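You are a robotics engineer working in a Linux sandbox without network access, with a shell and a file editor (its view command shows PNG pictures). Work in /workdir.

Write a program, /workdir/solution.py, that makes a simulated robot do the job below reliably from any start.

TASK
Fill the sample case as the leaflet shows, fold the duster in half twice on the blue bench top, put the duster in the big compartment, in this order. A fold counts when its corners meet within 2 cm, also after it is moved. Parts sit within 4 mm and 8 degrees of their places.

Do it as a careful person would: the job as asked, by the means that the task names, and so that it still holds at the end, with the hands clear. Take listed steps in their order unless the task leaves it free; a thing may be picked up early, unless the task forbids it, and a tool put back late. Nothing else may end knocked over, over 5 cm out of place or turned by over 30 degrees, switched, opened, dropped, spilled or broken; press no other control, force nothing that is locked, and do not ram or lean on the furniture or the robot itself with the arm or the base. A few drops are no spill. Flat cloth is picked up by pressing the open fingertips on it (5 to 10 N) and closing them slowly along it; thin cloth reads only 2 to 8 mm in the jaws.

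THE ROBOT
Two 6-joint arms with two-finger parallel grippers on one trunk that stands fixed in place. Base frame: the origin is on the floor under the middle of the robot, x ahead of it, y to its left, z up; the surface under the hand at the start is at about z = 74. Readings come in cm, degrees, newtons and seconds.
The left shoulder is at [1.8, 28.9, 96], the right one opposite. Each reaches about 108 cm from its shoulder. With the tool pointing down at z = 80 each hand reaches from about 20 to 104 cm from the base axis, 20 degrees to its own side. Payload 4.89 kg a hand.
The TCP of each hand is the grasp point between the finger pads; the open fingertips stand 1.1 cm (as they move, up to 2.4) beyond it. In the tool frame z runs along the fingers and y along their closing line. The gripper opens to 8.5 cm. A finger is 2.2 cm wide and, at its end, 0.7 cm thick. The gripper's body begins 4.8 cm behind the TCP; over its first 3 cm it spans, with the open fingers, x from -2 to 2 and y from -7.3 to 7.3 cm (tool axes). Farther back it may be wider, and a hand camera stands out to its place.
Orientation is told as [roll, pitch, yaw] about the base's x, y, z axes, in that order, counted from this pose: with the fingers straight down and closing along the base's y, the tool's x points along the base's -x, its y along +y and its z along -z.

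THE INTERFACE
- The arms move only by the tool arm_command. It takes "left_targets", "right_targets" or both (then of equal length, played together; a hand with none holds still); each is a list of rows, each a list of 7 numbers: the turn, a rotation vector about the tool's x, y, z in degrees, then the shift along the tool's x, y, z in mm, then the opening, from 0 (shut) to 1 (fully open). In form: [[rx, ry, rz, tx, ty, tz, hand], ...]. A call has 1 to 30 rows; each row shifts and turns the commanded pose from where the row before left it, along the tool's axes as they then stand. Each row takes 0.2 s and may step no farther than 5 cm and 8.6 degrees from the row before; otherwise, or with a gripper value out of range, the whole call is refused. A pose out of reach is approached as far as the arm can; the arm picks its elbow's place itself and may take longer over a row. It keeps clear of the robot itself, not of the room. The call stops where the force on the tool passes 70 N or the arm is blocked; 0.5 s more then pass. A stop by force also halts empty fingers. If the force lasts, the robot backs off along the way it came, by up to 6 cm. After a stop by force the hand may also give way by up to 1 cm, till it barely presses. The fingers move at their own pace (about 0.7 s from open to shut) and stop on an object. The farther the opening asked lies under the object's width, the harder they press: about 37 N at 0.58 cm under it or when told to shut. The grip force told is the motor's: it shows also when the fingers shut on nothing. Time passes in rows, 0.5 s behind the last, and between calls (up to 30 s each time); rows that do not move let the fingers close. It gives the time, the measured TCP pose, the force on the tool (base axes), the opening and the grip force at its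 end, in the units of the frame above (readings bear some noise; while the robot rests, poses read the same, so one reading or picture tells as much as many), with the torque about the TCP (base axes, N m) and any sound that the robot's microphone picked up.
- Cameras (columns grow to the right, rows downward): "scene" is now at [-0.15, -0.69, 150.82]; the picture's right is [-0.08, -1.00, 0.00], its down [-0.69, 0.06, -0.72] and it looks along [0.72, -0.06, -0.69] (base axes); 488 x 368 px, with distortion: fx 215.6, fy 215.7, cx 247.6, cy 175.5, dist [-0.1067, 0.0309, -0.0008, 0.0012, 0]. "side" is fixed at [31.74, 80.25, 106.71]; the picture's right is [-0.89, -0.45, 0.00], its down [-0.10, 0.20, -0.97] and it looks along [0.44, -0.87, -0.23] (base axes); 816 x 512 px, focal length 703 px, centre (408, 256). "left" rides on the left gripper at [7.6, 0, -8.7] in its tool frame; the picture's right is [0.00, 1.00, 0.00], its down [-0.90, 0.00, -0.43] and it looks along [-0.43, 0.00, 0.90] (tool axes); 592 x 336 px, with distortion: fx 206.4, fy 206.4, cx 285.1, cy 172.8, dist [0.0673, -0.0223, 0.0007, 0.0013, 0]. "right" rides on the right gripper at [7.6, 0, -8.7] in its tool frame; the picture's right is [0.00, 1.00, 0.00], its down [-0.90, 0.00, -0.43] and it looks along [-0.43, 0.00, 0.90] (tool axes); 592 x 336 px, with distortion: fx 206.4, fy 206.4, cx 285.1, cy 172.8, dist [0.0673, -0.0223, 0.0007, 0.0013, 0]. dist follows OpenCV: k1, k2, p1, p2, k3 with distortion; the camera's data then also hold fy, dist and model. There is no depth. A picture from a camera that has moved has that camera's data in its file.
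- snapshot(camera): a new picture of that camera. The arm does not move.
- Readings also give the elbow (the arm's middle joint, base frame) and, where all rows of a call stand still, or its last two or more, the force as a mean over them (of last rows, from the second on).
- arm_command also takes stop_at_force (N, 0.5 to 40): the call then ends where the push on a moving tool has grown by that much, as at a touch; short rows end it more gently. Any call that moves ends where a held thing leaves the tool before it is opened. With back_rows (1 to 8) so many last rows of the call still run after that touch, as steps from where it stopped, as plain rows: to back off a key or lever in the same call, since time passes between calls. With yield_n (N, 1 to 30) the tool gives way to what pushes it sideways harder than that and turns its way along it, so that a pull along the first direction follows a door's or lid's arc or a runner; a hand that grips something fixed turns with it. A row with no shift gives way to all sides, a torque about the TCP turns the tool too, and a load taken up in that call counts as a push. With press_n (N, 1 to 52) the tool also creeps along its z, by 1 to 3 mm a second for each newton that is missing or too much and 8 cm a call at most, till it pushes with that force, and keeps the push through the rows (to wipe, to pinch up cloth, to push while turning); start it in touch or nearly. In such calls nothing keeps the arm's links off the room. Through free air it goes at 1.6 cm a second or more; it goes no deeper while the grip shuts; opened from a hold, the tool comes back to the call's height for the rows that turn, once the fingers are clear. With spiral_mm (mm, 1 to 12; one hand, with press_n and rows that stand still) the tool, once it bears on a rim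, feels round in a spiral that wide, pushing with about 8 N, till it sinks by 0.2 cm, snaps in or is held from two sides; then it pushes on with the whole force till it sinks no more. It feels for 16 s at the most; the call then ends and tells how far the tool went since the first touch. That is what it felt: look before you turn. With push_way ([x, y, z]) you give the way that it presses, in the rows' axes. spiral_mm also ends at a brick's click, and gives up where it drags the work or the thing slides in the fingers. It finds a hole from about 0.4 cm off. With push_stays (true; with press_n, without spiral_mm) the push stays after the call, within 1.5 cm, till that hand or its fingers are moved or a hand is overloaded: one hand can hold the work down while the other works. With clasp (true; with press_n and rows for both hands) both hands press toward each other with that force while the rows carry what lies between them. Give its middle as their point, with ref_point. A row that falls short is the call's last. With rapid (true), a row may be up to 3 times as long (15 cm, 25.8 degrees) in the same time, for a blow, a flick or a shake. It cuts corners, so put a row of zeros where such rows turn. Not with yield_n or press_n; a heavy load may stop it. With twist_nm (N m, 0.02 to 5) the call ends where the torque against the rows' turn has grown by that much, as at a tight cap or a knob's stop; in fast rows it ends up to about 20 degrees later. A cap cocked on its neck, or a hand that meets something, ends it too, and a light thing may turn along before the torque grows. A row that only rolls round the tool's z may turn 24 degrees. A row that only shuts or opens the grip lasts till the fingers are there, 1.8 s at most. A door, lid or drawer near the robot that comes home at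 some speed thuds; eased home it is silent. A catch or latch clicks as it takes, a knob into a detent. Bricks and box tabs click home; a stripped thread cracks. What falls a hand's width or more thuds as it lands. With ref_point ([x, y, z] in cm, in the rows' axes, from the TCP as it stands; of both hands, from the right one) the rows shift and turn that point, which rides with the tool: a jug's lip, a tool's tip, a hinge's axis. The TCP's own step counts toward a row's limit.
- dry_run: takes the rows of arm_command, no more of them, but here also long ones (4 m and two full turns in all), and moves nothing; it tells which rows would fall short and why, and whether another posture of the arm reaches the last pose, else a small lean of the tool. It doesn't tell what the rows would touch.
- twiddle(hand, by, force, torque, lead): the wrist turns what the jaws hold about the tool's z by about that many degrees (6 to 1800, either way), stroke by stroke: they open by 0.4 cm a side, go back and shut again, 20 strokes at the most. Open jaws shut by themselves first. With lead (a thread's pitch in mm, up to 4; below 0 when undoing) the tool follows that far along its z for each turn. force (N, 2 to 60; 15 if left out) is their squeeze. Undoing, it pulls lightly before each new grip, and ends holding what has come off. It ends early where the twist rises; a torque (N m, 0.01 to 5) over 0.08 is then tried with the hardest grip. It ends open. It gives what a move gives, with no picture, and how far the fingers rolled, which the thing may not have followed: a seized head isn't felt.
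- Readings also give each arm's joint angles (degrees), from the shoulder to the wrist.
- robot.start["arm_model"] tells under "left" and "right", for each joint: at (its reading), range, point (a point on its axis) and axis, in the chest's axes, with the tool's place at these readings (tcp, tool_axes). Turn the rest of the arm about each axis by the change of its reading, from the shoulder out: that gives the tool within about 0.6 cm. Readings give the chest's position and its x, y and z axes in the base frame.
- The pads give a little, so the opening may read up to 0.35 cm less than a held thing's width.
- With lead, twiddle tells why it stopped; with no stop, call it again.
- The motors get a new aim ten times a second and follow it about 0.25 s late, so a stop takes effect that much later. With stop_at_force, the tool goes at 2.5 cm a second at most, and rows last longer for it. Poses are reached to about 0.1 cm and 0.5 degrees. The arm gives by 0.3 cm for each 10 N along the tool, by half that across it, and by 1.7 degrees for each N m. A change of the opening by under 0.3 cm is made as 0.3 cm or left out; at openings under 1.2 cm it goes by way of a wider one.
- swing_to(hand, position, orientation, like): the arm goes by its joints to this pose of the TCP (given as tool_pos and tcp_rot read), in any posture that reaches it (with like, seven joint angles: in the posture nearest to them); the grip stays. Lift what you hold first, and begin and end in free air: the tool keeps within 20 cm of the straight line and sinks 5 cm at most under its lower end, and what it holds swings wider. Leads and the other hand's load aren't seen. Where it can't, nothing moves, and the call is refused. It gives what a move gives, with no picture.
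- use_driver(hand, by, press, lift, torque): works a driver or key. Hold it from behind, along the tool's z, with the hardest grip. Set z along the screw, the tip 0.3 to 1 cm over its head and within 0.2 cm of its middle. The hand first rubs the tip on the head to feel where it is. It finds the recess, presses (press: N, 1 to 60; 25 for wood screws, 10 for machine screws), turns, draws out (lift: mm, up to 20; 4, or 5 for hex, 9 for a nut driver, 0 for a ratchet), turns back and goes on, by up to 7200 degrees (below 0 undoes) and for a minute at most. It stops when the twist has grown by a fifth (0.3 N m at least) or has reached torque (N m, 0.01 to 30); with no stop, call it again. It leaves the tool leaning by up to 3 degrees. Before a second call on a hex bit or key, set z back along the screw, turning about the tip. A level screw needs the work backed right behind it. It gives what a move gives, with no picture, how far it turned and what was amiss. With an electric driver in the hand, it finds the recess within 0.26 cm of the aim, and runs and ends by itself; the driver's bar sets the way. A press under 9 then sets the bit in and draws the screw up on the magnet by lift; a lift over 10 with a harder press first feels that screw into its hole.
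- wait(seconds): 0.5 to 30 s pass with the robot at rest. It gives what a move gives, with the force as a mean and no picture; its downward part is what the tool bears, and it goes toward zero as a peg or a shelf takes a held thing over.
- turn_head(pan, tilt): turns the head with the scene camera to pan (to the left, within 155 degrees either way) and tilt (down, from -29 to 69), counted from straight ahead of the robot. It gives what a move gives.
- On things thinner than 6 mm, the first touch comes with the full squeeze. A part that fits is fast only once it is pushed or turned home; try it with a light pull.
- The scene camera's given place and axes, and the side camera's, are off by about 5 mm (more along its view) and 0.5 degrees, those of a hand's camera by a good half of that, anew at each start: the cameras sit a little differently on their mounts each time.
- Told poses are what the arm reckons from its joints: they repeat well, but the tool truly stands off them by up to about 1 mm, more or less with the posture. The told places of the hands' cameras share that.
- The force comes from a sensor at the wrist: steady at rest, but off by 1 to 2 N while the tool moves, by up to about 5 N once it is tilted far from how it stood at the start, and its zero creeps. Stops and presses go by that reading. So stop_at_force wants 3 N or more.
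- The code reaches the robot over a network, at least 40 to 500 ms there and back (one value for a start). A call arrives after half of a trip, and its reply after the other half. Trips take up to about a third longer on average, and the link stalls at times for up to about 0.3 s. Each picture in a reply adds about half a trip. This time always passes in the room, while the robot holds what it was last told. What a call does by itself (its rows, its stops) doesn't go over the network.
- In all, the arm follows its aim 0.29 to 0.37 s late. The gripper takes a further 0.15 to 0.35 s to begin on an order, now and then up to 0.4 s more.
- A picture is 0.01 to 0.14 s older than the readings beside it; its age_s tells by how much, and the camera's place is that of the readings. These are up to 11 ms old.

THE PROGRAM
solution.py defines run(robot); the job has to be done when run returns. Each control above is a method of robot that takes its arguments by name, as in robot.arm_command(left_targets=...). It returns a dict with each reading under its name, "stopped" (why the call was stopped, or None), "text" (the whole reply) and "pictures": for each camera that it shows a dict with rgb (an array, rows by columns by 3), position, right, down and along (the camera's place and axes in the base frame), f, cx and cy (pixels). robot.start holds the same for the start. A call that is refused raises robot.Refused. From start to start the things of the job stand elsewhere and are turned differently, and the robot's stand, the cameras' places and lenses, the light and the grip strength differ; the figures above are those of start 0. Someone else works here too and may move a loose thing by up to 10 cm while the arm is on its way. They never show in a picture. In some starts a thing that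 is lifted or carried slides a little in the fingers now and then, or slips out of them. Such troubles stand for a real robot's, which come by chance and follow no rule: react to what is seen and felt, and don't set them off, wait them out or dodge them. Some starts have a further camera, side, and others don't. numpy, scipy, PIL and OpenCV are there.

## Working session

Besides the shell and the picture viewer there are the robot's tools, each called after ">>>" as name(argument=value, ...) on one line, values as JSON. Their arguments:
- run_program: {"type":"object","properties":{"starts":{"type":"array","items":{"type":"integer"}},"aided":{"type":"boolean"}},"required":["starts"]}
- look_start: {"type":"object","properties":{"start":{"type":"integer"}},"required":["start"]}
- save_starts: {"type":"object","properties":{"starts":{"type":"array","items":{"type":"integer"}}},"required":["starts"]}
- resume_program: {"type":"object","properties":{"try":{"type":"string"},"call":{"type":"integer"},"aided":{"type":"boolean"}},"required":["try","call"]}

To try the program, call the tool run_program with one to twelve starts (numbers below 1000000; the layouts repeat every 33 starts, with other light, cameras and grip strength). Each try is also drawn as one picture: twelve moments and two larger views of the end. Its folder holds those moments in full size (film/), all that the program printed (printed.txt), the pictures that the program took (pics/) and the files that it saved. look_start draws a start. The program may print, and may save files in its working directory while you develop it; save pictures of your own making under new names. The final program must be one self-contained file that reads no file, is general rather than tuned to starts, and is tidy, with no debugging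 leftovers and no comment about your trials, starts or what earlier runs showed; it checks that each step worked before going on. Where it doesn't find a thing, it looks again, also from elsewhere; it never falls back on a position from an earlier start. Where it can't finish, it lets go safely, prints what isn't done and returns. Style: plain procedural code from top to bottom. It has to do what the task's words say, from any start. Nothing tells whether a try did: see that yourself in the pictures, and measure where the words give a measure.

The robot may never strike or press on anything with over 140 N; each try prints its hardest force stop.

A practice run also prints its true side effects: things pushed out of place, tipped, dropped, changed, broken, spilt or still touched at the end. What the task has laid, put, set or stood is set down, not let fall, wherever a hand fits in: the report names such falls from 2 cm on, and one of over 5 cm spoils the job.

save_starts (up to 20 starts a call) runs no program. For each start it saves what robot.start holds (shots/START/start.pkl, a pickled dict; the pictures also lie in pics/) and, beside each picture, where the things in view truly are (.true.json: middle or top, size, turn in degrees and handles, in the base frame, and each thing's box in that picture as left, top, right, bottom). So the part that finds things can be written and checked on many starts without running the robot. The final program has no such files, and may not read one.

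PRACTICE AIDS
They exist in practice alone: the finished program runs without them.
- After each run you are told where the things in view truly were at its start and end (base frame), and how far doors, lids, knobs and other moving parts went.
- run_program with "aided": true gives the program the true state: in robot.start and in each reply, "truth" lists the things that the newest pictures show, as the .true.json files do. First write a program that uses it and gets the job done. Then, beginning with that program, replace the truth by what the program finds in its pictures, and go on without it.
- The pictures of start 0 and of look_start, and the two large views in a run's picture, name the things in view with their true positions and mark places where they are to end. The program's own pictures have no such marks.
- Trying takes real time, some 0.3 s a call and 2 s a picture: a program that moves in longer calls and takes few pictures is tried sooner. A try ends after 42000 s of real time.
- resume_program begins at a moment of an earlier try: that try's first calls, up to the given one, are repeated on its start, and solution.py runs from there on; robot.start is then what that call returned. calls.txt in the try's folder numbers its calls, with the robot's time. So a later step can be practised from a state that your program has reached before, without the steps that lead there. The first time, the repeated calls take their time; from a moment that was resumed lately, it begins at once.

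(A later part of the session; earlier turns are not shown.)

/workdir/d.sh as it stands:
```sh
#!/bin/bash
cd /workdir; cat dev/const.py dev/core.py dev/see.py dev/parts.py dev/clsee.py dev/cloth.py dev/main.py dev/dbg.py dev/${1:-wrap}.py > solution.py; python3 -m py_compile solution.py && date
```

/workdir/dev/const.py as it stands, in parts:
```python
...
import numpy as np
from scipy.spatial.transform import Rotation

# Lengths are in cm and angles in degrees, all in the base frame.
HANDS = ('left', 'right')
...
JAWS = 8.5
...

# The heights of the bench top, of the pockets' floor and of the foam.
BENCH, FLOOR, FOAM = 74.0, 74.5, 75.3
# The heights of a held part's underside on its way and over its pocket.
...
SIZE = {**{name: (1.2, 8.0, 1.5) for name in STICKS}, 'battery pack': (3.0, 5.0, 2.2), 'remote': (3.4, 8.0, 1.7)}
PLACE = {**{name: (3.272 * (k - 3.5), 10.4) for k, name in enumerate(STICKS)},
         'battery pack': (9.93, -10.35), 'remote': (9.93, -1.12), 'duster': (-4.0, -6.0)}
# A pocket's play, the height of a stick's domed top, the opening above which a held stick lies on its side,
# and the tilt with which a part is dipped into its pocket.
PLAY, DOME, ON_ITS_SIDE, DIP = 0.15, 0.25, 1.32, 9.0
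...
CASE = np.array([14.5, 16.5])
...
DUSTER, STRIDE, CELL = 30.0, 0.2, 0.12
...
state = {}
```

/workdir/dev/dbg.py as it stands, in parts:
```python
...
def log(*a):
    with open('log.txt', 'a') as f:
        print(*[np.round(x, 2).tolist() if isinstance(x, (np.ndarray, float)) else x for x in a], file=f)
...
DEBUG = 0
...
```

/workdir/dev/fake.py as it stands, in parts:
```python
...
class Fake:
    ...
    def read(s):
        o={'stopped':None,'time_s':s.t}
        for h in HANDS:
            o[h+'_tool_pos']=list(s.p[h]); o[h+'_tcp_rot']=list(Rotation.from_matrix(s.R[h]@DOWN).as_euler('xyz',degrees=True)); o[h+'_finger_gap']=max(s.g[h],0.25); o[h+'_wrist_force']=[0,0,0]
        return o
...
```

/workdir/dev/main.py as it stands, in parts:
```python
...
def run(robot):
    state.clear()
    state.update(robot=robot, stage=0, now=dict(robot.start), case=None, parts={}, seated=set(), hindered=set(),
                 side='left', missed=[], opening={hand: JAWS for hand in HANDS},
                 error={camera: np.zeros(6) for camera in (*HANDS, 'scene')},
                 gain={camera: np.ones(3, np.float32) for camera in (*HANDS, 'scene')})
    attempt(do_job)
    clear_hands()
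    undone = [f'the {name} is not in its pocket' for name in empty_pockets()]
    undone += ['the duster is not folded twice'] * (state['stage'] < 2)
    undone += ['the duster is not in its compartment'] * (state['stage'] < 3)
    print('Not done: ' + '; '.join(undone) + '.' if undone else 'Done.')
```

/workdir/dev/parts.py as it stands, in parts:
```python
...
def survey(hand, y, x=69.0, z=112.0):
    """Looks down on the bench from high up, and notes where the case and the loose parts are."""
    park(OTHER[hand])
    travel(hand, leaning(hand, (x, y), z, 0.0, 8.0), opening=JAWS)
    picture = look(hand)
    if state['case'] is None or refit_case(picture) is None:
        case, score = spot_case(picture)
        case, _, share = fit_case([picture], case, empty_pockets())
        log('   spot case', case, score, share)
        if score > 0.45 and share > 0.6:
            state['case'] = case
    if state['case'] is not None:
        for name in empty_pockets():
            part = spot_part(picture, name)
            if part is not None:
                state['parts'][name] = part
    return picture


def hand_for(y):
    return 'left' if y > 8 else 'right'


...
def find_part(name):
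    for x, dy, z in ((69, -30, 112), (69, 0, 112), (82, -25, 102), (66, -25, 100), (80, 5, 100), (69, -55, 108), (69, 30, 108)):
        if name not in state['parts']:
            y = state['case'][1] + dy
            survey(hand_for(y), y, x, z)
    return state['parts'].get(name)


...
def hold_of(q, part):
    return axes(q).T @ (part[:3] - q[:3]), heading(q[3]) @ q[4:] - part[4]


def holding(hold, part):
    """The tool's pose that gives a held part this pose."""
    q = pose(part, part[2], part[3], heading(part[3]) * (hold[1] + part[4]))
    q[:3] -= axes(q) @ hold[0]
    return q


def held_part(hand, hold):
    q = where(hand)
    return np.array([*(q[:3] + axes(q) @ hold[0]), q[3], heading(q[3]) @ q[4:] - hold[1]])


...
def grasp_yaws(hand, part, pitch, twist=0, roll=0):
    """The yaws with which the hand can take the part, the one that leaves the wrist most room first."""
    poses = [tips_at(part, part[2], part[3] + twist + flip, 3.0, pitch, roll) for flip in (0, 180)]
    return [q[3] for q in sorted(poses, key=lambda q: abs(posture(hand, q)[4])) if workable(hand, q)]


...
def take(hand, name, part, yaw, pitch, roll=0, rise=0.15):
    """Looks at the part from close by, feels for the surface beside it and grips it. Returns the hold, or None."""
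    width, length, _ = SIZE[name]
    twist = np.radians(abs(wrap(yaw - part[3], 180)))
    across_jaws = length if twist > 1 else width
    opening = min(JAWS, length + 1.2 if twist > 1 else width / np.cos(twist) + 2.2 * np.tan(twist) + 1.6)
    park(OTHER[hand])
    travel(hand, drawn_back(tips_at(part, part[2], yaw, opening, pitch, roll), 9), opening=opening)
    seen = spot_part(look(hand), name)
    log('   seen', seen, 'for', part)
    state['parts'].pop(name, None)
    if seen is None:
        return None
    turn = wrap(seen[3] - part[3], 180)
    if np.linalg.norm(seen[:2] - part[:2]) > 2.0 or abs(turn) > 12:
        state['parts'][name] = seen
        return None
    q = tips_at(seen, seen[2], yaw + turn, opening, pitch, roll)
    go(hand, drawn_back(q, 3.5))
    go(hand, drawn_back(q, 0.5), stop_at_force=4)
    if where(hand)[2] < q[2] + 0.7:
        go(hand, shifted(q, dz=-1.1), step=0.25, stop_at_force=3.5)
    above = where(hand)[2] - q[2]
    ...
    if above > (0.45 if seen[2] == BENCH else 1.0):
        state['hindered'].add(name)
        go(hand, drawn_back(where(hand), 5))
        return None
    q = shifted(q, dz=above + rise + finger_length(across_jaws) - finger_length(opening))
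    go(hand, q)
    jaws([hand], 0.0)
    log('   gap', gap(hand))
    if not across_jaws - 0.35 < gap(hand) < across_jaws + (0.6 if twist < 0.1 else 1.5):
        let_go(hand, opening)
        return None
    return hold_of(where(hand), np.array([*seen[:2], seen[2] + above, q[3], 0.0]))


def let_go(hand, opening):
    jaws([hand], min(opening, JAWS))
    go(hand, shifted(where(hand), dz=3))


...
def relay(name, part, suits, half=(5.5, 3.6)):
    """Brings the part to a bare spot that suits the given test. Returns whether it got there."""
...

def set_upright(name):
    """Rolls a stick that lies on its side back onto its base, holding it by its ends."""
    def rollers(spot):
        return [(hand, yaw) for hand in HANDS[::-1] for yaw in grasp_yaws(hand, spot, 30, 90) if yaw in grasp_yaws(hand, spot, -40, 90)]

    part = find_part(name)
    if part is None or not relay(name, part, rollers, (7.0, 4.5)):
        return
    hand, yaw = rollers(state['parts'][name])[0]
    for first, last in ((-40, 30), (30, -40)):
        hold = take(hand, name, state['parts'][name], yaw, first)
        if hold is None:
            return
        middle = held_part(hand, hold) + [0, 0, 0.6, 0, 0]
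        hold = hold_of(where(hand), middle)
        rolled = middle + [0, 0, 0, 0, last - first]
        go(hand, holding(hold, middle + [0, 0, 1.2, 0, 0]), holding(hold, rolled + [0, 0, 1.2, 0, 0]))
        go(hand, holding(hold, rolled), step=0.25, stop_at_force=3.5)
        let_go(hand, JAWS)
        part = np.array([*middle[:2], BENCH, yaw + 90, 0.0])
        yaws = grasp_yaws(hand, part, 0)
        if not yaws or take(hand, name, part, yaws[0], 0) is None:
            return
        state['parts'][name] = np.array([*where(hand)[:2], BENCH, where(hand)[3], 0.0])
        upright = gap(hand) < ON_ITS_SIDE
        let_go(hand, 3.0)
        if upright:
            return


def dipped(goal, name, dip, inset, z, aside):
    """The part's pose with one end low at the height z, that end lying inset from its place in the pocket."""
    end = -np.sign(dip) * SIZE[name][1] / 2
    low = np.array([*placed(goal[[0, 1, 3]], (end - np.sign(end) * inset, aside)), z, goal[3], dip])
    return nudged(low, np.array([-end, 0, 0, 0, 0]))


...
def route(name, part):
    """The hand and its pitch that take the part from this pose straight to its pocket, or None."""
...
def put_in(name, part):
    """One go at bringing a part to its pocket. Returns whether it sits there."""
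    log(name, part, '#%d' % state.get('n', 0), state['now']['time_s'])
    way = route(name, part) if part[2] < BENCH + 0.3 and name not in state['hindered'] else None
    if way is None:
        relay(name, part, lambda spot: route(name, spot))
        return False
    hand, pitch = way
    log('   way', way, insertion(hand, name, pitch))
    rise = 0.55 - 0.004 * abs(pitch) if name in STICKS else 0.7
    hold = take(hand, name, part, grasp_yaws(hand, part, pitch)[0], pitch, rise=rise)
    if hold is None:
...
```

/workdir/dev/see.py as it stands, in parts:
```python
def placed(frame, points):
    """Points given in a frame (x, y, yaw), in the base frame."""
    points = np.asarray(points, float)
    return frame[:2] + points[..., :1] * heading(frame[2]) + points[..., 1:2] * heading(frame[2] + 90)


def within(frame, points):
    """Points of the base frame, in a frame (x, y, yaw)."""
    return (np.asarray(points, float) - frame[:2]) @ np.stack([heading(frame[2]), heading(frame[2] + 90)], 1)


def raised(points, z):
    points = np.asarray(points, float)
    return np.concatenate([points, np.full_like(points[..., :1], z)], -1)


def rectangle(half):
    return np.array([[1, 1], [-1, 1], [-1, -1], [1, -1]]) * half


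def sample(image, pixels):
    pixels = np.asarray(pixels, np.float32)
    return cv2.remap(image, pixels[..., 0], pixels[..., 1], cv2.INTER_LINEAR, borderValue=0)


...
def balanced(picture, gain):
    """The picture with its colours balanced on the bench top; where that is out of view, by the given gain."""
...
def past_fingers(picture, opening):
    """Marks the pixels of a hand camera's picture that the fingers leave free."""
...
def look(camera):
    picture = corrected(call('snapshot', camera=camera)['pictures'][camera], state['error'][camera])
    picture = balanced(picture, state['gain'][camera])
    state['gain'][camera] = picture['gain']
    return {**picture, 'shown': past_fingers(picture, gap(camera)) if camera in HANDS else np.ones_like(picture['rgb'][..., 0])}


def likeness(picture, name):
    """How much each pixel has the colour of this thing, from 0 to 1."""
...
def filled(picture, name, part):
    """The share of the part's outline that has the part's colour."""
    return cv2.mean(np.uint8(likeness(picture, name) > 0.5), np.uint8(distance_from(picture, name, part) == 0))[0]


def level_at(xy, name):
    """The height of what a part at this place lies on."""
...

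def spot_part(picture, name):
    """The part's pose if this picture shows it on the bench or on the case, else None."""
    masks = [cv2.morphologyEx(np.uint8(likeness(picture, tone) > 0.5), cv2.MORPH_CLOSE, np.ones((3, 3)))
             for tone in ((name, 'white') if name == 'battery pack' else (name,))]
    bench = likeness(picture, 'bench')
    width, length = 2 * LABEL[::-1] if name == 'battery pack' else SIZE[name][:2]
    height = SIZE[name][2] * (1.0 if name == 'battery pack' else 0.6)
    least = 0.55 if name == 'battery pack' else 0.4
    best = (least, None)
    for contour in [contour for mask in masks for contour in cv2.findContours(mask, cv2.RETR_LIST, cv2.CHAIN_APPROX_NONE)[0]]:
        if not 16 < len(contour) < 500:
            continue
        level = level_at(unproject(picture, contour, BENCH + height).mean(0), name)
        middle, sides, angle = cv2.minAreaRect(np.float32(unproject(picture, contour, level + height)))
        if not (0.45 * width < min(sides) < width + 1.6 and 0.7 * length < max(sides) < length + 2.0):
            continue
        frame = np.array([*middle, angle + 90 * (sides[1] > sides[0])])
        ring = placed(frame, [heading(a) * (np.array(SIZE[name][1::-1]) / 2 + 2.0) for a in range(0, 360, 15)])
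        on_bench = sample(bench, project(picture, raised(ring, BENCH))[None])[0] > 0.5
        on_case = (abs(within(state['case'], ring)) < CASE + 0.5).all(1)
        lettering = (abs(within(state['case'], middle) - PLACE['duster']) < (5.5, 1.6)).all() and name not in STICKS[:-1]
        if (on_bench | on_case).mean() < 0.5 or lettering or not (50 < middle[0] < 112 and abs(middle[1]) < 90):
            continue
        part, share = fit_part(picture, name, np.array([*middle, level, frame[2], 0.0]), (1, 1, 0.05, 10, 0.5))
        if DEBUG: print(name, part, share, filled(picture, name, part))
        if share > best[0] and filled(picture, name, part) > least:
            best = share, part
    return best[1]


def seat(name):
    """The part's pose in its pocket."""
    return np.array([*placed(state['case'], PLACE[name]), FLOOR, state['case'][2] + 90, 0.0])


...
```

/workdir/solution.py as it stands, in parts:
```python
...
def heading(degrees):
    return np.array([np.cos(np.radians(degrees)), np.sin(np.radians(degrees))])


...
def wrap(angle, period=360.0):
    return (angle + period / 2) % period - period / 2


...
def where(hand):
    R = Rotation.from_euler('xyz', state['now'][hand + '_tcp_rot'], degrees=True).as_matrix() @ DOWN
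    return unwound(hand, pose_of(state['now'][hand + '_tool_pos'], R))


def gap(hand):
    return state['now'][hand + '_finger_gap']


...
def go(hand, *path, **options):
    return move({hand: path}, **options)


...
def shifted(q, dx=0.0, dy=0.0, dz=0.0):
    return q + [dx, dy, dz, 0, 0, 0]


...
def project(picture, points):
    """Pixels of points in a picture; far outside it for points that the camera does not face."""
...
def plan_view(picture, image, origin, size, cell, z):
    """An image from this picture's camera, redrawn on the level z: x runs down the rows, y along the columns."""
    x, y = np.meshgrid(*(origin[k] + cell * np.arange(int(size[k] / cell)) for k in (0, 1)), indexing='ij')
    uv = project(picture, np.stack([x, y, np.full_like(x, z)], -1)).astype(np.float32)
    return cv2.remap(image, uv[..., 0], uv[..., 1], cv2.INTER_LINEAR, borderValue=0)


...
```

```bash
cd /workdir && for f in const core see parts cloth main clsee; do cp dev/$f.py dev/${f}_v9.py; done && python3 - <<'E'
def sub(f,a,b):
    s=open(f).read(); assert s.count(a)==1,(f,a,s.count(a)); open(f,'w').write(s.replace(a,b))
sub('dev/const.py',"from scipy.spatial.transform import Rotation\n","from scipy.optimize import minimize\nfrom scipy.spatial.transform import Rotation\n")
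sub('dev/const.py',"""# The heights of the bench top, of the pockets' floor and of the foam.
BENCH, FLOOR, FOAM = 74.0, 74.5, 75.3""","""# The heights of the bench top, of the pockets' floor, of the foam and of the case's rim.
BENCH, FLOOR, FOAM, RIM = 74.0, 74.5, 75.3, 76.2""")
sub('dev/const.py',"# A pocket's play,","""# The width, length and height with which these parts may lie after a fall: on a side, upside down, or on an end.
FALLEN = {'battery pack': ((2.2, 5.0, 3.0), (3.0, 5.0, 2.2), (2.2, 3.0, 5.0)), 'remote': ((1.7, 8.0, 3.4), (3.4, 8.0, 1.7))}
# A pocket's play,""")
sub('dev/see.py',"        if share > best[0] and filled(picture, name, part) > least:\n",
"        # A remote that is white all over shows no buttons, so it does not lie on its base.\n        if share > best[0] and least < filled(picture, name, part) < (0.85 if name == 'remote' else np.inf):\n")
sub('dev/see.py','''    """The part's pose if this picture shows it on the bench or on the case, else None."""''','''    """The part's pose if this picture shows it on its base, on the bench or on the case, else None."""''')
sub('dev/see.py','''def seat(name):''','''def silhouette(picture, frame, half, low, high):
    """The outline that a box casts from the picture's camera on the level of the foam."""
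    eye, corners = picture['position'], placed(frame, rectangle(half))
    cast = [eye[:2] + (corners - eye[:2]) * (eye[2] - FOAM) / (eye[2] - z) for z in (low, high)]
    return cv2.convexHull(np.float32(np.concatenate(cast)))


def stray_patches(picture, name):
    """The outlines of patches that are as black as the battery pack or as white as the remote, and not part of the case."""
    case, origin = state['case'], np.array([50.0, picture['position'][1] - 60])
    inside = sample(picture['light'], project(picture, raised(placed(case, PLACE['duster'] + rectangle(5.0)), FLOOR))[None])
    state['black'] = 0.87 * np.median(inside) if inside.all() else state['black']
    like = likeness(picture, 'shaded white') > 0.5 if name == 'remote' else cv2.blur(picture['light'], (3, 3)) < state['black']
    mask = plan_view(picture, like * picture['shown'], origin, (62, 120), CELL, FOAM)
    boxes = [(np.eye(2)[k] * end * (CASE[k] - 0.4), np.where(np.eye(2)[k], 0.6, CASE), BENCH, RIM) for k in (0, 1) for end in (1, -1)]
    boxes += [(PLACE[other], np.array(SIZE[other][:2]) / 2 + 0.2, FOAM, FLOOR + SIZE[other][2]) for other in state['seated']]
    for middle, *box in boxes:
        polygon = (silhouette(picture, np.append(placed(case, middle), case[2]), *box) - origin)[..., ::-1] / CELL
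        cv2.fillConvexPoly(mask, np.int32(polygon), 0)
    cv2.drawContours(mask, cv2.findContours(mask, cv2.RETR_EXTERNAL, cv2.CHAIN_APPROX_NONE)[0], -1, 1, cv2.FILLED)
    mask = cv2.morphologyEx(mask, cv2.MORPH_OPEN, cv2.getStructuringElement(cv2.MORPH_ELLIPSE, (9, 9)))
    contours = cv2.findContours(mask, cv2.RETR_EXTERNAL, cv2.CHAIN_APPROX_NONE)[0]
    patches = [np.float32(origin + CELL * cv2.convexHull(contour)[:, 0, ::-1]) for contour in contours]
    return [patch for patch in patches if 5 < cv2.contourArea(patch) < 70]


def spot_fallen(picture, name):
    """The size with which the part lies and its pose, from its silhouette. Both are None if it is not to be seen."""
    def mismatch(frame):
        box = silhouette(picture, frame * (1, 1, 10), np.array(size[1::-1]) / 2, level, level + size[2])
        shared = cv2.intersectConvexConvex(box, patch)[0]
        return 1 - shared / (cv2.contourArea(box) + cv2.contourArea(patch) - shared)

    best = (0.35, None, None)
    for patch in stray_patches(picture, name):
        middle = np.array(cv2.minAreaRect(patch)[0])
        level = level_at(middle, name)
        for size in FALLEN[name] if well_placed(picture, middle, np.full(2, 6.5)) else ():
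            start = min((np.append(middle, turn) for turn in np.arange(18)), key=mismatch)
            found = minimize(mismatch, start, method='Nelder-Mead', options={'initial_simplex': start + np.eye(4, 3) / 2, 'xatol': 0.02})
            if DEBUG: print('   fallen', name, size, np.round(found.x * (1, 1, 10), 2), round(found.fun, 3))
            if found.fun < best[0]:
                best = found.fun, size, np.array([*found.x[:2], level, 10 * found.x[2], 0.0])
    return best[1:]


def seat(name):''')
sub('dev/see.py','''def spot_part(picture, name):''','''def well_placed(picture, middle, half, yaw=0.0):
    """Whether the bench top or the case shows round this place, so that a part may lie there."""
    ring = placed(np.array([*middle, yaw]), [heading(angle) * half for angle in range(0, 360, 15)])
    on_bench = sample(likeness(picture, 'bench'), project(picture, raised(ring, BENCH))[None])[0] > 0.5
    on_case = (abs(within(state['case'], ring)) < CASE + 0.5).all(1)
    return (on_bench | on_case).mean() >= 0.5 and 50 < middle[0] < 112 and abs(middle[1]) < 90


def spot_part(picture, name):''')
sub('dev/see.py',"    bench = likeness(picture, 'bench')\n","")
sub('dev/see.py','''        frame = np.array([*middle, angle + 90 * (sides[1] > sides[0])])
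        ring = placed(frame, [heading(a) * (np.array(SIZE[name][1::-1]) / 2 + 2.0) for a in range(0, 360, 15)])
        on_bench = sample(bench, project(picture, raised(ring, BENCH))[None])[0] > 0.5
        on_case = (abs(within(state['case'], ring)) < CASE + 0.5).all(1)
''','''        yaw = angle + 90 * (sides[1] > sides[0])
''')
sub('dev/see.py',"        if (on_bench | on_case).mean() < 0.5 or lettering or not (50 < middle[0] < 112 and abs(middle[1]) < 90):\n",
"        if lettering or not well_placed(picture, middle, np.array(SIZE[name][1::-1]) / 2 + 2.0, yaw):\n")
sub('dev/see.py',"np.array([*middle, level, frame[2], 0.0])","np.array([*middle, level, yaw, 0.0])")

sub('dev/parts.py','''            if part is not None:
                state['parts'][name] = part
    return picture
''','''            if part is not None and name not in state['fallen']:
                state['parts'][name] = part
    return picture


def sight(picture, name):
    """The part's pose as this picture shows it, or None. Notes how it lies if it is off its base."""
    size, part = None, spot_part(picture, name)
    if part is None and name in FALLEN:
        size, part = spot_fallen(picture, name)
    state['fallen'].pop(name, None)
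    if size is not None:
        state['fallen'][name] = size
    return part
''')
sub('dev/parts.py','''            survey(hand_for(y), y, x, z)
    return''','''            part = sight(survey(hand_for(y), y, x, z), name)
            if part is not None:
                state['parts'][name] = part
    return''')
sub('dev/parts.py','''    width, length, _ = SIZE[name]
    twist = np.radians(abs(wrap(yaw - part[3], 180)))
    across_jaws = length if twist > 1 else width
    opening = min(JAWS, length + 1.2 if twist > 1 else width / np.cos(twist) + 2.2 * np.tan(twist) + 1.6)
''','''    fallen = state['fallen'].get(name)
    (width, length, _), doubt = fallen or SIZE[name], 1.2 if fallen else 0.0
    twist = np.radians(abs(wrap(yaw - part[3], 180)))
    across_jaws = length if twist > 1 else width
    opening = min(JAWS, doubt + (length + 1.2 if twist > 1 else width / np.cos(twist) + 2.2 * np.tan(twist) + 1.6))
''')
sub('dev/parts.py',"    seen = spot_part(look(hand), name)\n    log('   seen', seen, 'for', part)","    seen = sight(look(hand), name)\n    log('   seen', seen, 'for', part, state['fallen'])")
sub('dev/parts.py',"> 2.0 or abs(turn) > 12:","> 2.0 or abs(turn) > 12 or state['fallen'].get(name) != fallen:")
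sub('dev/parts.py',"    if not across_jaws - 0.35 < gap(hand) < across_jaws + (0.6 if twist < 0.1 else 1.5):","    if not -0.35 - doubt < gap(hand) - across_jaws < doubt + (0.6 if twist < 0.1 else 1.5):")
s=open('dev/parts.py').read(); i=s.index('def set_upright'); j=s.index('def dipped')
s=s[:i]+'''def rollers(part, pitches):
    """The hands and their yaws that can hold the part by its ends at both of these pitches."""
    return [(hand, yaw) for hand in HANDS[::-1] for yaw in grasp_yaws(hand, part, pitches[0], 90)
            if yaw in grasp_yaws(hand, part, pitches[1], 90)]


def roll_over(hand, name, yaw, pitches, width, height):
    """Holds a part by its ends, turns it from one pitch to the other and sets it down. Returns its place, or None."""
    hold = take(hand, name, state['parts'][name], yaw, pitches[0], rise=max(height / 2 - 0.7, 0.15))
    if hold is None:
        return None
    middle = held_part(hand, hold) + [0, 0, height / 2, 0, 0]
    hold = hold_of(where(hand), middle)
    rolled = middle + [0, 0, min(width - height, 0) / 2, 0, pitches[1] - pitches[0]]
    clear = middle[2] + (np.hypot(width, height) - height) / 2 + 0.85
    go(hand, *(shifted(holding(hold, part), dz=clear - part[2]) for part in (middle, rolled)))
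    go(hand, holding(hold, rolled), step=0.25, stop_at_force=3.5)
    let_go(hand, JAWS)
    return np.array([*middle[:2], BENCH, middle[3] + 90, 0.0])


def set_upright(name):
    """Rolls a stick that lies on its side back onto its base, trying both ways."""
    pitches, part = (-40, 30), find_part(name)
    if part is None or not relay(name, part, lambda spot: rollers(spot, pitches), (7.0, 4.5)):
        return
    hand, yaw = rollers(state['parts'][name], pitches)[0]
    for way in (1, -1):
        part = roll_over(hand, name, yaw, pitches[::way], SIZE[name][2], SIZE[name][0])
        yaws = [] if part is None else grasp_yaws(hand, part, 0)
        if not yaws or take(hand, name, part, yaws[0], 0) is None:
            return
        state['parts'][name] = np.array([*where(hand)[:2], BENCH, where(hand)[3], 0.0])
        upright = gap(hand) < ON_ITS_SIDE
        let_go(hand, 3.0)
        if upright:
            return


def turn_face_up(name, part):
    """Rolls a fallen battery pack or remote on, face by face, till it lies on its base."""
    pitches = (-45, 35)
    if not relay(name, part, lambda spot: all(rollers(spot + [dx, 0, 0, 0, 0], pitches) for dx in (0, -2, 2)), (7.0, 6.0)):
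        return
    for _ in range(7):
        ways = rollers(state['parts'][name], pitches) if name in state['fallen'] and name in state['parts'] else []
        if not ways:
            return
        (hand, yaw), (width, length, height) = ways[0], state['fallen'][name]
        part = roll_over(hand, name, yaw, pitches, width, height)
        log('   rolled', name, (width, length, height), hand, yaw, part)
        if part is not None:
            state['parts'][name], state['fallen'][name] = part, (height, length, width)


'''+s[j:]
open('dev/parts.py','w').write(s)
sub('dev/parts.py',"    way = route(name, part) if part[2]","    if name in state['fallen']:\n        turn_face_up(name, part)\n        return False\n    way = route(name, part) if part[2]")
sub('dev/main.py',"parts={}, seated=set(), hindered=set(),\n                 side='left', missed=[], ","parts={}, seated=set(), hindered=set(),\n                 fallen={}, black=50.0, side='left', missed=[], ")
sub('dev/dbg.py',"hindered=set(),","hindered=set(), fallen={}, black=50.0, missed=[], side='left',")
E
cat > dev/t44.py <<'E'
import sys,glob,json,cv2,numpy as np,importlib.util,time
spec=importlib.util.spec_from_file_location('S','solution.py'); S=importlib.util.module_from_spec(spec); spec.loader.exec_module(S)
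S.log=lambda *a:None
def load(f,gap=8.5):
    p={k:(np.array(v) if isinstance(v,list) else v) for k,v in json.load(open(f[:-3]+'json')).items()}
    p['rgb']=cv2.imread(f)[...,::-1].copy()
    p=S.balanced(p,np.ones(3,np.float32)); p['shown']=S.past_fingers(p,gap); return p
if __name__=='__main__':
  S.DEBUG=1
  for run,case,name,seated,ns in (('025_start320',(82,22.5,2),'battery pack',S.STICKS,(251,254,269,279,283,286,288,291,295,298,324,327,330)),('025_start321',(86.6,3.3,-98),'remote',S.STICKS+('battery pack',),(312,314,324,326,328,330))):
    S.state.update(case=np.array(case,float),seated=set(seated),fallen={},black=50.)
    for n in ns:
        p=load(glob.glob(f'runs/{run}/pics/{n}_*.png')[0],5); t=time.time()
        print(n,'up',S.spot_part(p,name),'fallen',S.spot_fallen(p,name),'black %.0f'%S.state['black'],'%.2fs'%(time.time()-t))
E
./d.sh wrap && python3 chk.py && python3 dev/t44.py 2>&1 | cut -c1-190
```

```text
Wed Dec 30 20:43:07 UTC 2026
undefined set()
unused {'init'}
longest line 319 lines 1773
battery pack [90.87171173 12.64559841 75.3        91.76310146  0.        ] 0.0 0.0
battery pack [ 9.07598850e+01 -2.01982799e+01  7.40000173e+01  1.15811270e+02
 -8.40690784e-03] 1.0 0.975206611570248
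battery pack [ 8.15164860e+01  4.62191687e+01  7.39981366e+01  2.55311440e+01
 -2.83170532e-02] 0.375 0.29473684210526313
battery pack [ 9.07598582e+01 -2.02039076e+01  7.39997195e+01  1.16483282e+02
 -9.20649876e-03] 1.0 0.975206611570248
   fallen battery pack (2.2, 5.0, 3.0) [85.74  9.   10.82] 0.689
   fallen battery pack (3.0, 5.0, 2.2) [85.24  9.19 -2.71] 0.707
   fallen battery pack (2.2, 3.0, 5.0) [84.22  9.58 80.94] 0.655
   fallen battery pack (2.2, 5.0, 3.0) [ 73.51   8.13 163.84] 0.556
   fallen battery pack (3.0, 5.0, 2.2) [ 73.83   8.17 158.64] 0.633
   fallen battery pack (2.2, 3.0, 5.0) [ 73.7    8.13 162.25] 0.478
251 up [ 9.07598850e+01 -2.01982799e+01  7.40000173e+01  1.15811270e+02
 -8.40690784e-03] fallen (None, None) black 51 0.59s
battery pack [ 9.08334180e+01 -1.99710094e+01  7.40050925e+01  1.15687500e+02
 -5.65548860e-02] 1.0 0.9978094194961664
battery pack [ 9.08331956e+01 -1.99706381e+01  7.40050952e+01  1.15700964e+02
 -5.83273693e-02] 1.0 0.9934569247546348
254 up [ 9.08334180e+01 -1.99710094e+01  7.40050925e+01  1.15687500e+02
 -5.65548860e-02] fallen (None, None) black 51 0.32s
battery pack [8.95221104e+01 1.05017263e+01 7.52991581e+01 9.10571941e+01
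 3.25997647e-03] 0.04 0.04655493482309125
battery pack [81.96279416 -5.42799471 74.00474595 -0.11815217  0.12389392] 1.0 0.9951278928136419
battery pack [81.96267317 -5.42795394 74.00487791 -0.1704191   0.12721284] 1.0 0.9963414634146341
battery pack [ 8.05504724e+01  1.39125768e+01  7.44991952e+01  2.50410245e+00
 -2.93898460e-02] 0.375 0.46392694063926937
battery pack [7.78997840e+01 1.37952314e+01 7.45012964e+01 3.10498128e+00
 8.84247470e-03] 0.375 0.5064285714285715
   fallen battery pack (2.2, 5.0, 3.0) [87.85 18.68 57.55] 0.767
   fallen battery pack (3.0, 5.0, 2.2) [88.85 20.2  58.16] 0.759
   fallen battery pack (2.2, 3.0, 5.0) [85.8  15.78 57.94] 0.806
   fallen battery pack (2.2, 5.0, 3.0) [84.2   7.04 41.11] 0.623
   fallen battery pack (3.0, 5.0, 2.2) [85.26  7.6  45.27] 0.628
   fallen battery pack (2.2, 3.0, 5.0) [83.01  5.65 40.64] 0.65
269 up [81.96279416 -5.42799471 74.00474595 -0.11815217  0.12389392] fallen (None, None) black 51 0.64s
battery pack [90.59281921 11.52976418 75.3        87.8850708   0.        ] 0.0 0.0
battery pack [ 8.16818999e+01  4.60429501e+01  7.40001853e+01  3.25664844e+01
 -2.62825062e-02] 0.46153846153846156 0.21710526315789472
battery pack [ 6.14567218e+01 -3.99223642e+01  7.39995308e+01  2.07880240e+00
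  6.53904340e-03] 0.48 0.23571428571428574
   fallen battery pack (2.2, 5.0, 3.0) [ 80.78 -10.38 176.59] 0.384
   fallen battery pack (3.0, 5.0, 2.2) [ 81.11 -10.75 169.  ] 0.509
   fallen battery pack (2.2, 3.0, 5.0) [ 80.64  -9.9  178.13] 0.314
279 up None fallen ((2.2, 3.0, 5.0), array([ 80.63915181,  -9.90173227,  74.        , 178.12595221,
         0.        ])) black 50 0.41s
battery pack [90.86223602 12.89084148 75.3        91.17934644  0.        ] 0.0 0.0
   fallen battery pack (2.2, 5.0, 3.0) [ 81.38 -10.19 156.76] 0.288
   fallen battery pack (3.0, 5.0, 2.2) [ 81.42 -10.41 149.52] 0.313
   fallen battery pack (2.2, 3.0, 5.0) [ 80.72  -9.03 171.79] 0.395
283 up None fallen ((2.2, 5.0, 3.0), array([ 81.3750831 , -10.19227948,  74.        , 156.76453232,
         0.        ])) black 52 0.21s
battery pack [90.92888641 11.60169411 75.3        92.94901276  0.        ] 0.0 0.0
battery pack [ 8.55708069e+01  4.93127726e+01  7.39978986e+01  6.58563948e+01
 -4.45164740e-02] 0.3888888888888889 0.37959183673469393
battery pack [ 8.19801814e+01  4.61495135e+01  7.40005646e+01  4.09572005e+01
 -1.90064195e-02] 0.42857142857142855 0.1568627450980392
battery pack [ 8.52210431e+01  5.00525177e+01  7.39959534e+01  1.51709946e+02
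 -4.47060849e-03] 0.4 0.30566037735849055
   fallen battery pack (2.2, 5.0, 3.0) [ 81.02 -10.35 166.83] 0.291
   fallen battery pack (3.0, 5.0, 2.2) [ 81.24 -10.46 156.06] 0.394
   fallen battery pack (2.2, 3.0, 5.0) [ 81.1  -10.03 162.84] 0.293
286 up None fallen ((2.2, 5.0, 3.0), array([ 81.02305679, -10.35350819,  74.        , 166.82973807,
         0.        ])) black 51 0.49s
battery pack [89.94892883 11.56765175 75.3        93.7013402   0.        ] 0.0 0.0
battery pack [ 8.13728242e+01  4.61021269e+01  7.40004461e+01  5.51385482e+01
 -2.94967732e-02] 0.42857142857142855 0.14130434782608695
battery pack [ 7.55758354e+01  4.82643477e+01  7.39997281e+01  7.47060325e+01
 -1.69414167e-02] 0.5 0.20353982300884954
   fallen battery pack (2.2, 5.0, 3.0) [ 77.61  -9.45 165.73] 0.676
   fallen battery pack (3.0, 5.0, 2.2) [ 78.25  -9.35 167.52] 0.735
   fallen battery pack (2.2, 3.0, 5.0) [ 77.12  -9.21 166.13] 0.668
288 up None fallen (None, None) black 50 0.39s
battery pack [90.85572815 13.37035656 75.3        90.97155631  0.        ] 0.0 0.0
battery pack [ 8.15793607e+01  4.64302957e+01  7.39984233e+01  2.37084158e+01
 -3.09612876e-02] 0.3333333333333333 0.20047169811320753
   fallen battery pack (2.2, 5.0, 3.0) [ 89.96  24.63 144.72] 0.618
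   fallen battery pack (3.0, 5.0, 2.2) [ 89.28  24.21 175.36] 0.613
   fallen battery pack (2.2, 3.0, 5.0) [88.76 24.5  84.36] 0.567
   fallen battery pack (2.2, 5.0, 3.0) [ 81.42 -10.43  11.23] 0.203
   fallen battery pack (3.0, 5.0, 2.2) [ 81.51 -10.96   7.37] 0.17
   fallen battery pack (2.2, 3.0, 5.0) [ 81.02  -8.19 154.22] 0.417
291 up None fallen ((3.0, 5.0, 2.2), array([ 81.51337765, -10.9565179 ,  74.        ,   7.37009106,
         0.        ])) black 54 0.33s
battery pack [9.07284569e+01 1.03258572e+01 7.53008067e+01 9.09749431e+01
 3.30421132e-03] 0.06666666666666667 0.06569343065693431
battery pack [ 8.04946264e+01 -1.18247389e+01  7.39985701e+01  1.73353312e+02
  4.07501558e-03] 0.375 0.40104166666666663
   fallen battery pack (2.2, 5.0, 3.0) [81.32 -9.66 20.24] 0.441
   fallen battery pack (3.0, 5.0, 2.2) [81.58 -9.36 28.85] 0.47
   fallen battery pack (2.2, 3.0, 5.0) [ 80.4  -10.46   9.16] 0.506
295 up None fallen (None, None) black 51 0.34s
battery pack [9.06296173e+01 1.40661137e+01 7.53006170e+01 9.27613934e+01
 4.26419142e-03] 0.0625 0.0
   fallen battery pack (2.2, 5.0, 3.0) [ 90.22  25.2  146.7 ] 0.709
   fallen battery pack (3.0, 5.0, 2.2) [ 91.24  24.28 136.02] 0.715
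   fallen battery pack (2.2, 3.0, 5.0) [ 87.94  27.33 136.51] 0.708
298 up None fallen (None, None) black 55 0.22s
battery pack [ 8.15148806e+01  4.63742578e+01  7.40008275e+01  5.07874463e+01
 -2.74394486e-02] 0.42857142857142855 0.2012987012987013
   fallen battery pack (2.2, 5.0, 3.0) [ 80.71  -9.97 175.45] 0.364
   fallen battery pack (3.0, 5.0, 2.2) [ 81.09 -10.65 177.41] 0.493
   fallen battery pack (2.2, 3.0, 5.0) [ 80.59 -10.19 176.84] 0.285
324 up None fallen ((2.2, 3.0, 5.0), array([ 80.58623168, -10.192593  ,  74.        , 176.83751327,
         0.        ])) black 50 0.22s
battery pack [91.48860168 12.78676796 74.5        91.64328396  0.        ] 0.0 0.0
   fallen battery pack (2.2, 5.0, 3.0) [ 81.38 -10.25 157.7 ] 0.3
   fallen battery pack (3.0, 5.0, 2.2) [ 81.3  -10.41 150.93] 0.324
   fallen battery pack (2.2, 3.0, 5.0) [ 80.66  -8.95 169.89] 0.404
327 up None fallen ((2.2, 5.0, 3.0), array([ 81.37846899, -10.24512153,  74.        , 157.70323073,
         0.        ])) black 51 0.25s
battery pack [90.9606781  11.6608057  75.3        92.60865808  0.        ] 0.0 0.0
battery pack [ 8.56386123e+01  4.92949189e+01  7.39976238e+01  6.44243440e+01
 -5.20895366e-02] 0.42105263157894735 0.35826771653543305
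battery pack [ 8.19851609e+01  4.58936773e+01  7.39999914e+01  1.85946582e+01
 -1.66132031e-02] 0.34782608695652173 0.14052287581699346
   fallen battery pack (2.2, 5.0, 3.0) [ 81.19 -10.35 165.36] 0.288
   fallen battery pack (3.0, 5.0, 2.2) [ 81.35 -10.45 155.59] 0.391
   fallen battery pack (2.2, 3.0, 5.0) [ 81.16 -10.02 161.35] 0.319
330 up None fallen ((2.2, 5.0, 3.0), array([ 81.19030522, -10.34805313,  74.        , 165.35909311,
         0.        ])) black 51 0.40s
   fallen remote (1.7, 8.0, 3.4) [89.14  3.2  84.86] 0.566
   fallen remote (3.4, 8.0, 1.7) [91.29  5.82 74.22] 0.542
   fallen remote (1.7, 8.0, 3.4) [80.41 -5.59 -7.66] 0.241
   fallen remote (3.4, 8.0, 1.7) [81.18 -4.86 -7.67] 0.277
   fallen remote (1.7, 8.0, 3.4) [72.47 -3.51 43.08] 0.786
   fallen remote (3.4, 8.0, 1.7) [72.07 -3.4  49.59] 0.789
312 up None fallen ((1.7, 8.0, 3.4), array([80.41145655, -5.58843633, 75.3       , -7.66347414,  0.        ])) black 50 0.16s
remote [ 85.7309503  -26.65975648  74.01691009  74.85825178   0.20333758] 1.0 0.6980066445182724
   fallen remote (1.7, 8.0, 3.4) [107.89 -23.25  43.13] 0.607
   fallen remote (3.4, 8.0, 1.7) [107.87 -22.84  17.61] 0.53
   fallen remote (1.7, 8.0, 3.4) [ 84.76 -28.81  56.22] 0.507
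   fallen remote (3.4, 8.0, 1.7) [ 85.29 -28.37  75.21] 0.236
314 up [ 85.7309503  -26.65975648  74.01691009  74.85825178   0.20333758] fallen ((3.4, 8.0, 1.7), array([ 85.28906801, -28.36582535,  74.        ,  75.20551184,
         0.        ])) black 50 0.23s
remote [ 9.17759894e+01  4.45659740e+01  7.39952062e+01  8.15486813e+01
 -3.60543645e-03] 0.5384615384615384 0.35511363636363635
remote [ 8.65748992e+01 -2.02165824e+01  7.40016376e+01  5.02863154e+01
  3.24662728e-02] 0.4583333333333333 0.5380952380952382
   fallen remote (1.7, 8.0, 3.4) [108.17  16.15  55.75] 0.492
   fallen remote (3.4, 8.0, 1.7) [109.97  17.84  43.6 ] 0.534
   fallen remote (1.7, 8.0, 3.4) [ 85.17 -20.04  49.81] 0.052
   fallen remote (3.4, 8.0, 1.7) [ 85.8  -19.8   39.42] 0.283
324 up [ 8.65748992e+01 -2.02165824e+01  7.40016376e+01  5.02863154e+01
  3.24662728e-02] fallen ((1.7, 8.0, 3.4), array([ 85.16570117, -20.03921871,  74.        ,  49.81237773,
         0.        ])) black 54 0.34s
remote [ 8.43125078e+01 -1.95017326e+01  7.40020182e+01  5.01717557e+01
  3.24499152e-02] 0.40625 0.5622775800711745
   fallen remote (1.7, 8.0, 3.4) [ 84.11 -21.06  49.82] 0.158
   fallen remote (3.4, 8.0, 1.7) [ 84.99 -20.52  45.26] 0.425
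   fallen remote (1.7, 8.0, 3.4) [ 79.65  -9.68 106.86] 0.471
   fallen remote (3.4, 8.0, 1.7) [ 78.78  -7.52 103.55] 0.529
326 up [ 8.43125078e+01 -1.95017326e+01  7.40020182e+01  5.01717557e+01
  3.24499152e-02] fallen ((1.7, 8.0, 3.4), array([ 84.10708311, -21.05681197,  74.        ,  49.81640823,
         0.        ])) black 41 0.25s
remote [ 8.63530636e+01 -2.05195481e+01  7.40001389e+01  5.02383048e+01
  9.31641288e-03] 0.4583333333333333 0.5489260143198091
   fallen remote (1.7, 8.0, 3.4) [108.31  15.94  57.96] 0.458
   fallen remote (3.4, 8.0, 1.7) [109.08  16.72  47.81] 0.487
   fallen remote (1.7, 8.0, 3.4) [ 85.13 -20.11  49.95] 0.045
   fallen remote (3.4, 8.0, 1.7) [ 85.76 -19.89  39.12] 0.291
328 up [ 8.63530636e+01 -2.05195481e+01  7.40001389e+01  5.02383048e+01
  9.31641288e-03] fallen ((1.7, 8.0, 3.4), array([ 85.12773656, -20.11425744,  74.        ,  49.94668674,
         0.        ])) black 53 0.21s
remote [ 8.50124289e+01 -1.86553844e+01  7.40008705e+01  5.02933371e+01
  1.92168010e-03] 0.40625 0.564755838641189
   fallen remote (1.7, 8.0, 3.4) [ 83.71 -21.44  49.65] 0.218
   fallen remote (3.4, 8.0, 1.7) [ 84.58 -20.93  45.22] 0.466
   fallen remote (1.7, 8.0, 3.4) [ 79.2   -9.67 104.6 ] 0.507
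   fallen remote (3.4, 8.0, 1.7) [79.36 -7.4  90.79] 0.604
330 up [ 8.50124289e+01 -1.86553844e+01  7.40008705e+01  5.02933371e+01
  1.92168010e-03] fallen ((1.7, 8.0, 3.4), array([ 83.71457959, -21.44495063,  74.        ,  49.65007132,
         0.        ])) black 41 0.23s
```

```bash
cd /workdir && ls && ls dev && wc -l dev/{const,core,see,parts,clsee,cloth,main}.py && cat d.sh final.py
```

```text
__pycache__
b.sh
chk.py
cv.py
cz.py
d.sh
dev
final.py
lg.py
mont.py
pics
pm.py
raw.py
runs
seq.py
shots
solution.py
start0
summ.py
tl.py
tmp
vw.py
base0.py
cl0.py
cloth.py
cloth_v1.py
cloth_v2.py
cloth_v3.py
cloth_v4.py
cloth_v5.py
cloth_v6.py
cloth_v7.py
cloth_v8.py
cloth_v9.py
clsee.py
clsee_v1.py
clsee_v7.py
clsee_v8.py
clsee_v9.py
const.py
const_v7.py
const_v8.py
const_v9.py
core.py
core_v1.py
core_v9.py
dbg.py
dbg_v7.py
e1.py
e2.py
e3.py
e4.py
e5.py
e6.py
fake.py
lay.py
m1.py
m2.py
m3.py
main.py
main_v6.py
main_v7.py
main_v8.py
main_v9.py
off.py
p1.py
parts.py
parts_v5.py
parts_v6.py
parts_v9.py
see.py
see_v5.py
see_v9.py
t1.py
t10.py
t11.py
t12.py
t13.py
t14.py
t15.py
t16.py
t17.py
t18.py
t19.py
t2.py
t20.py
t21.py
t22.py
t23.py
t24.py
t25.py
t26.py
t27.py
t28.py
t29.py
t3.py
t30.py
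t31.py
t32.py
t33.py
t34.py
t35.py
t36.py
t37.py
t38.py
t39.py
t4.py
t40.py
t41.py
t42.py
t43.py
t44.py
t5.py
t6.py
t7.py
t8.py
t9.py
t_kin.py
wrap.py
wrap2.py
wrap3.py
wrap4.py
   49 dev/const.py
  223 dev/core.py
  374 dev/see.py
  432 dev/parts.py
  115 dev/clsee.py
  416 dev/cloth.py
  113 dev/main.py
 1722 total
#!/bin/bash
cd /workdir; cat dev/const.py dev/core.py dev/see.py dev/parts.py dev/clsee.py dev/cloth.py dev/main.py dev/dbg.py dev/${1:-wrap}.py > solution.py; python3 -m py_compile solution.py && date
import re,sys
src=''.join(open(f'/workdir/dev/{n}.py').read() for n in 'const core see parts clsee cloth main'.split())
out=''.join(l for l in src.splitlines(True) if not re.match(r'\s*(log|rep|fit)\(|\s*if DEBUG',l))
open(sys.argv[1] if len(sys.argv)>1 else '/workdir/solution.py','w').write(out)
```

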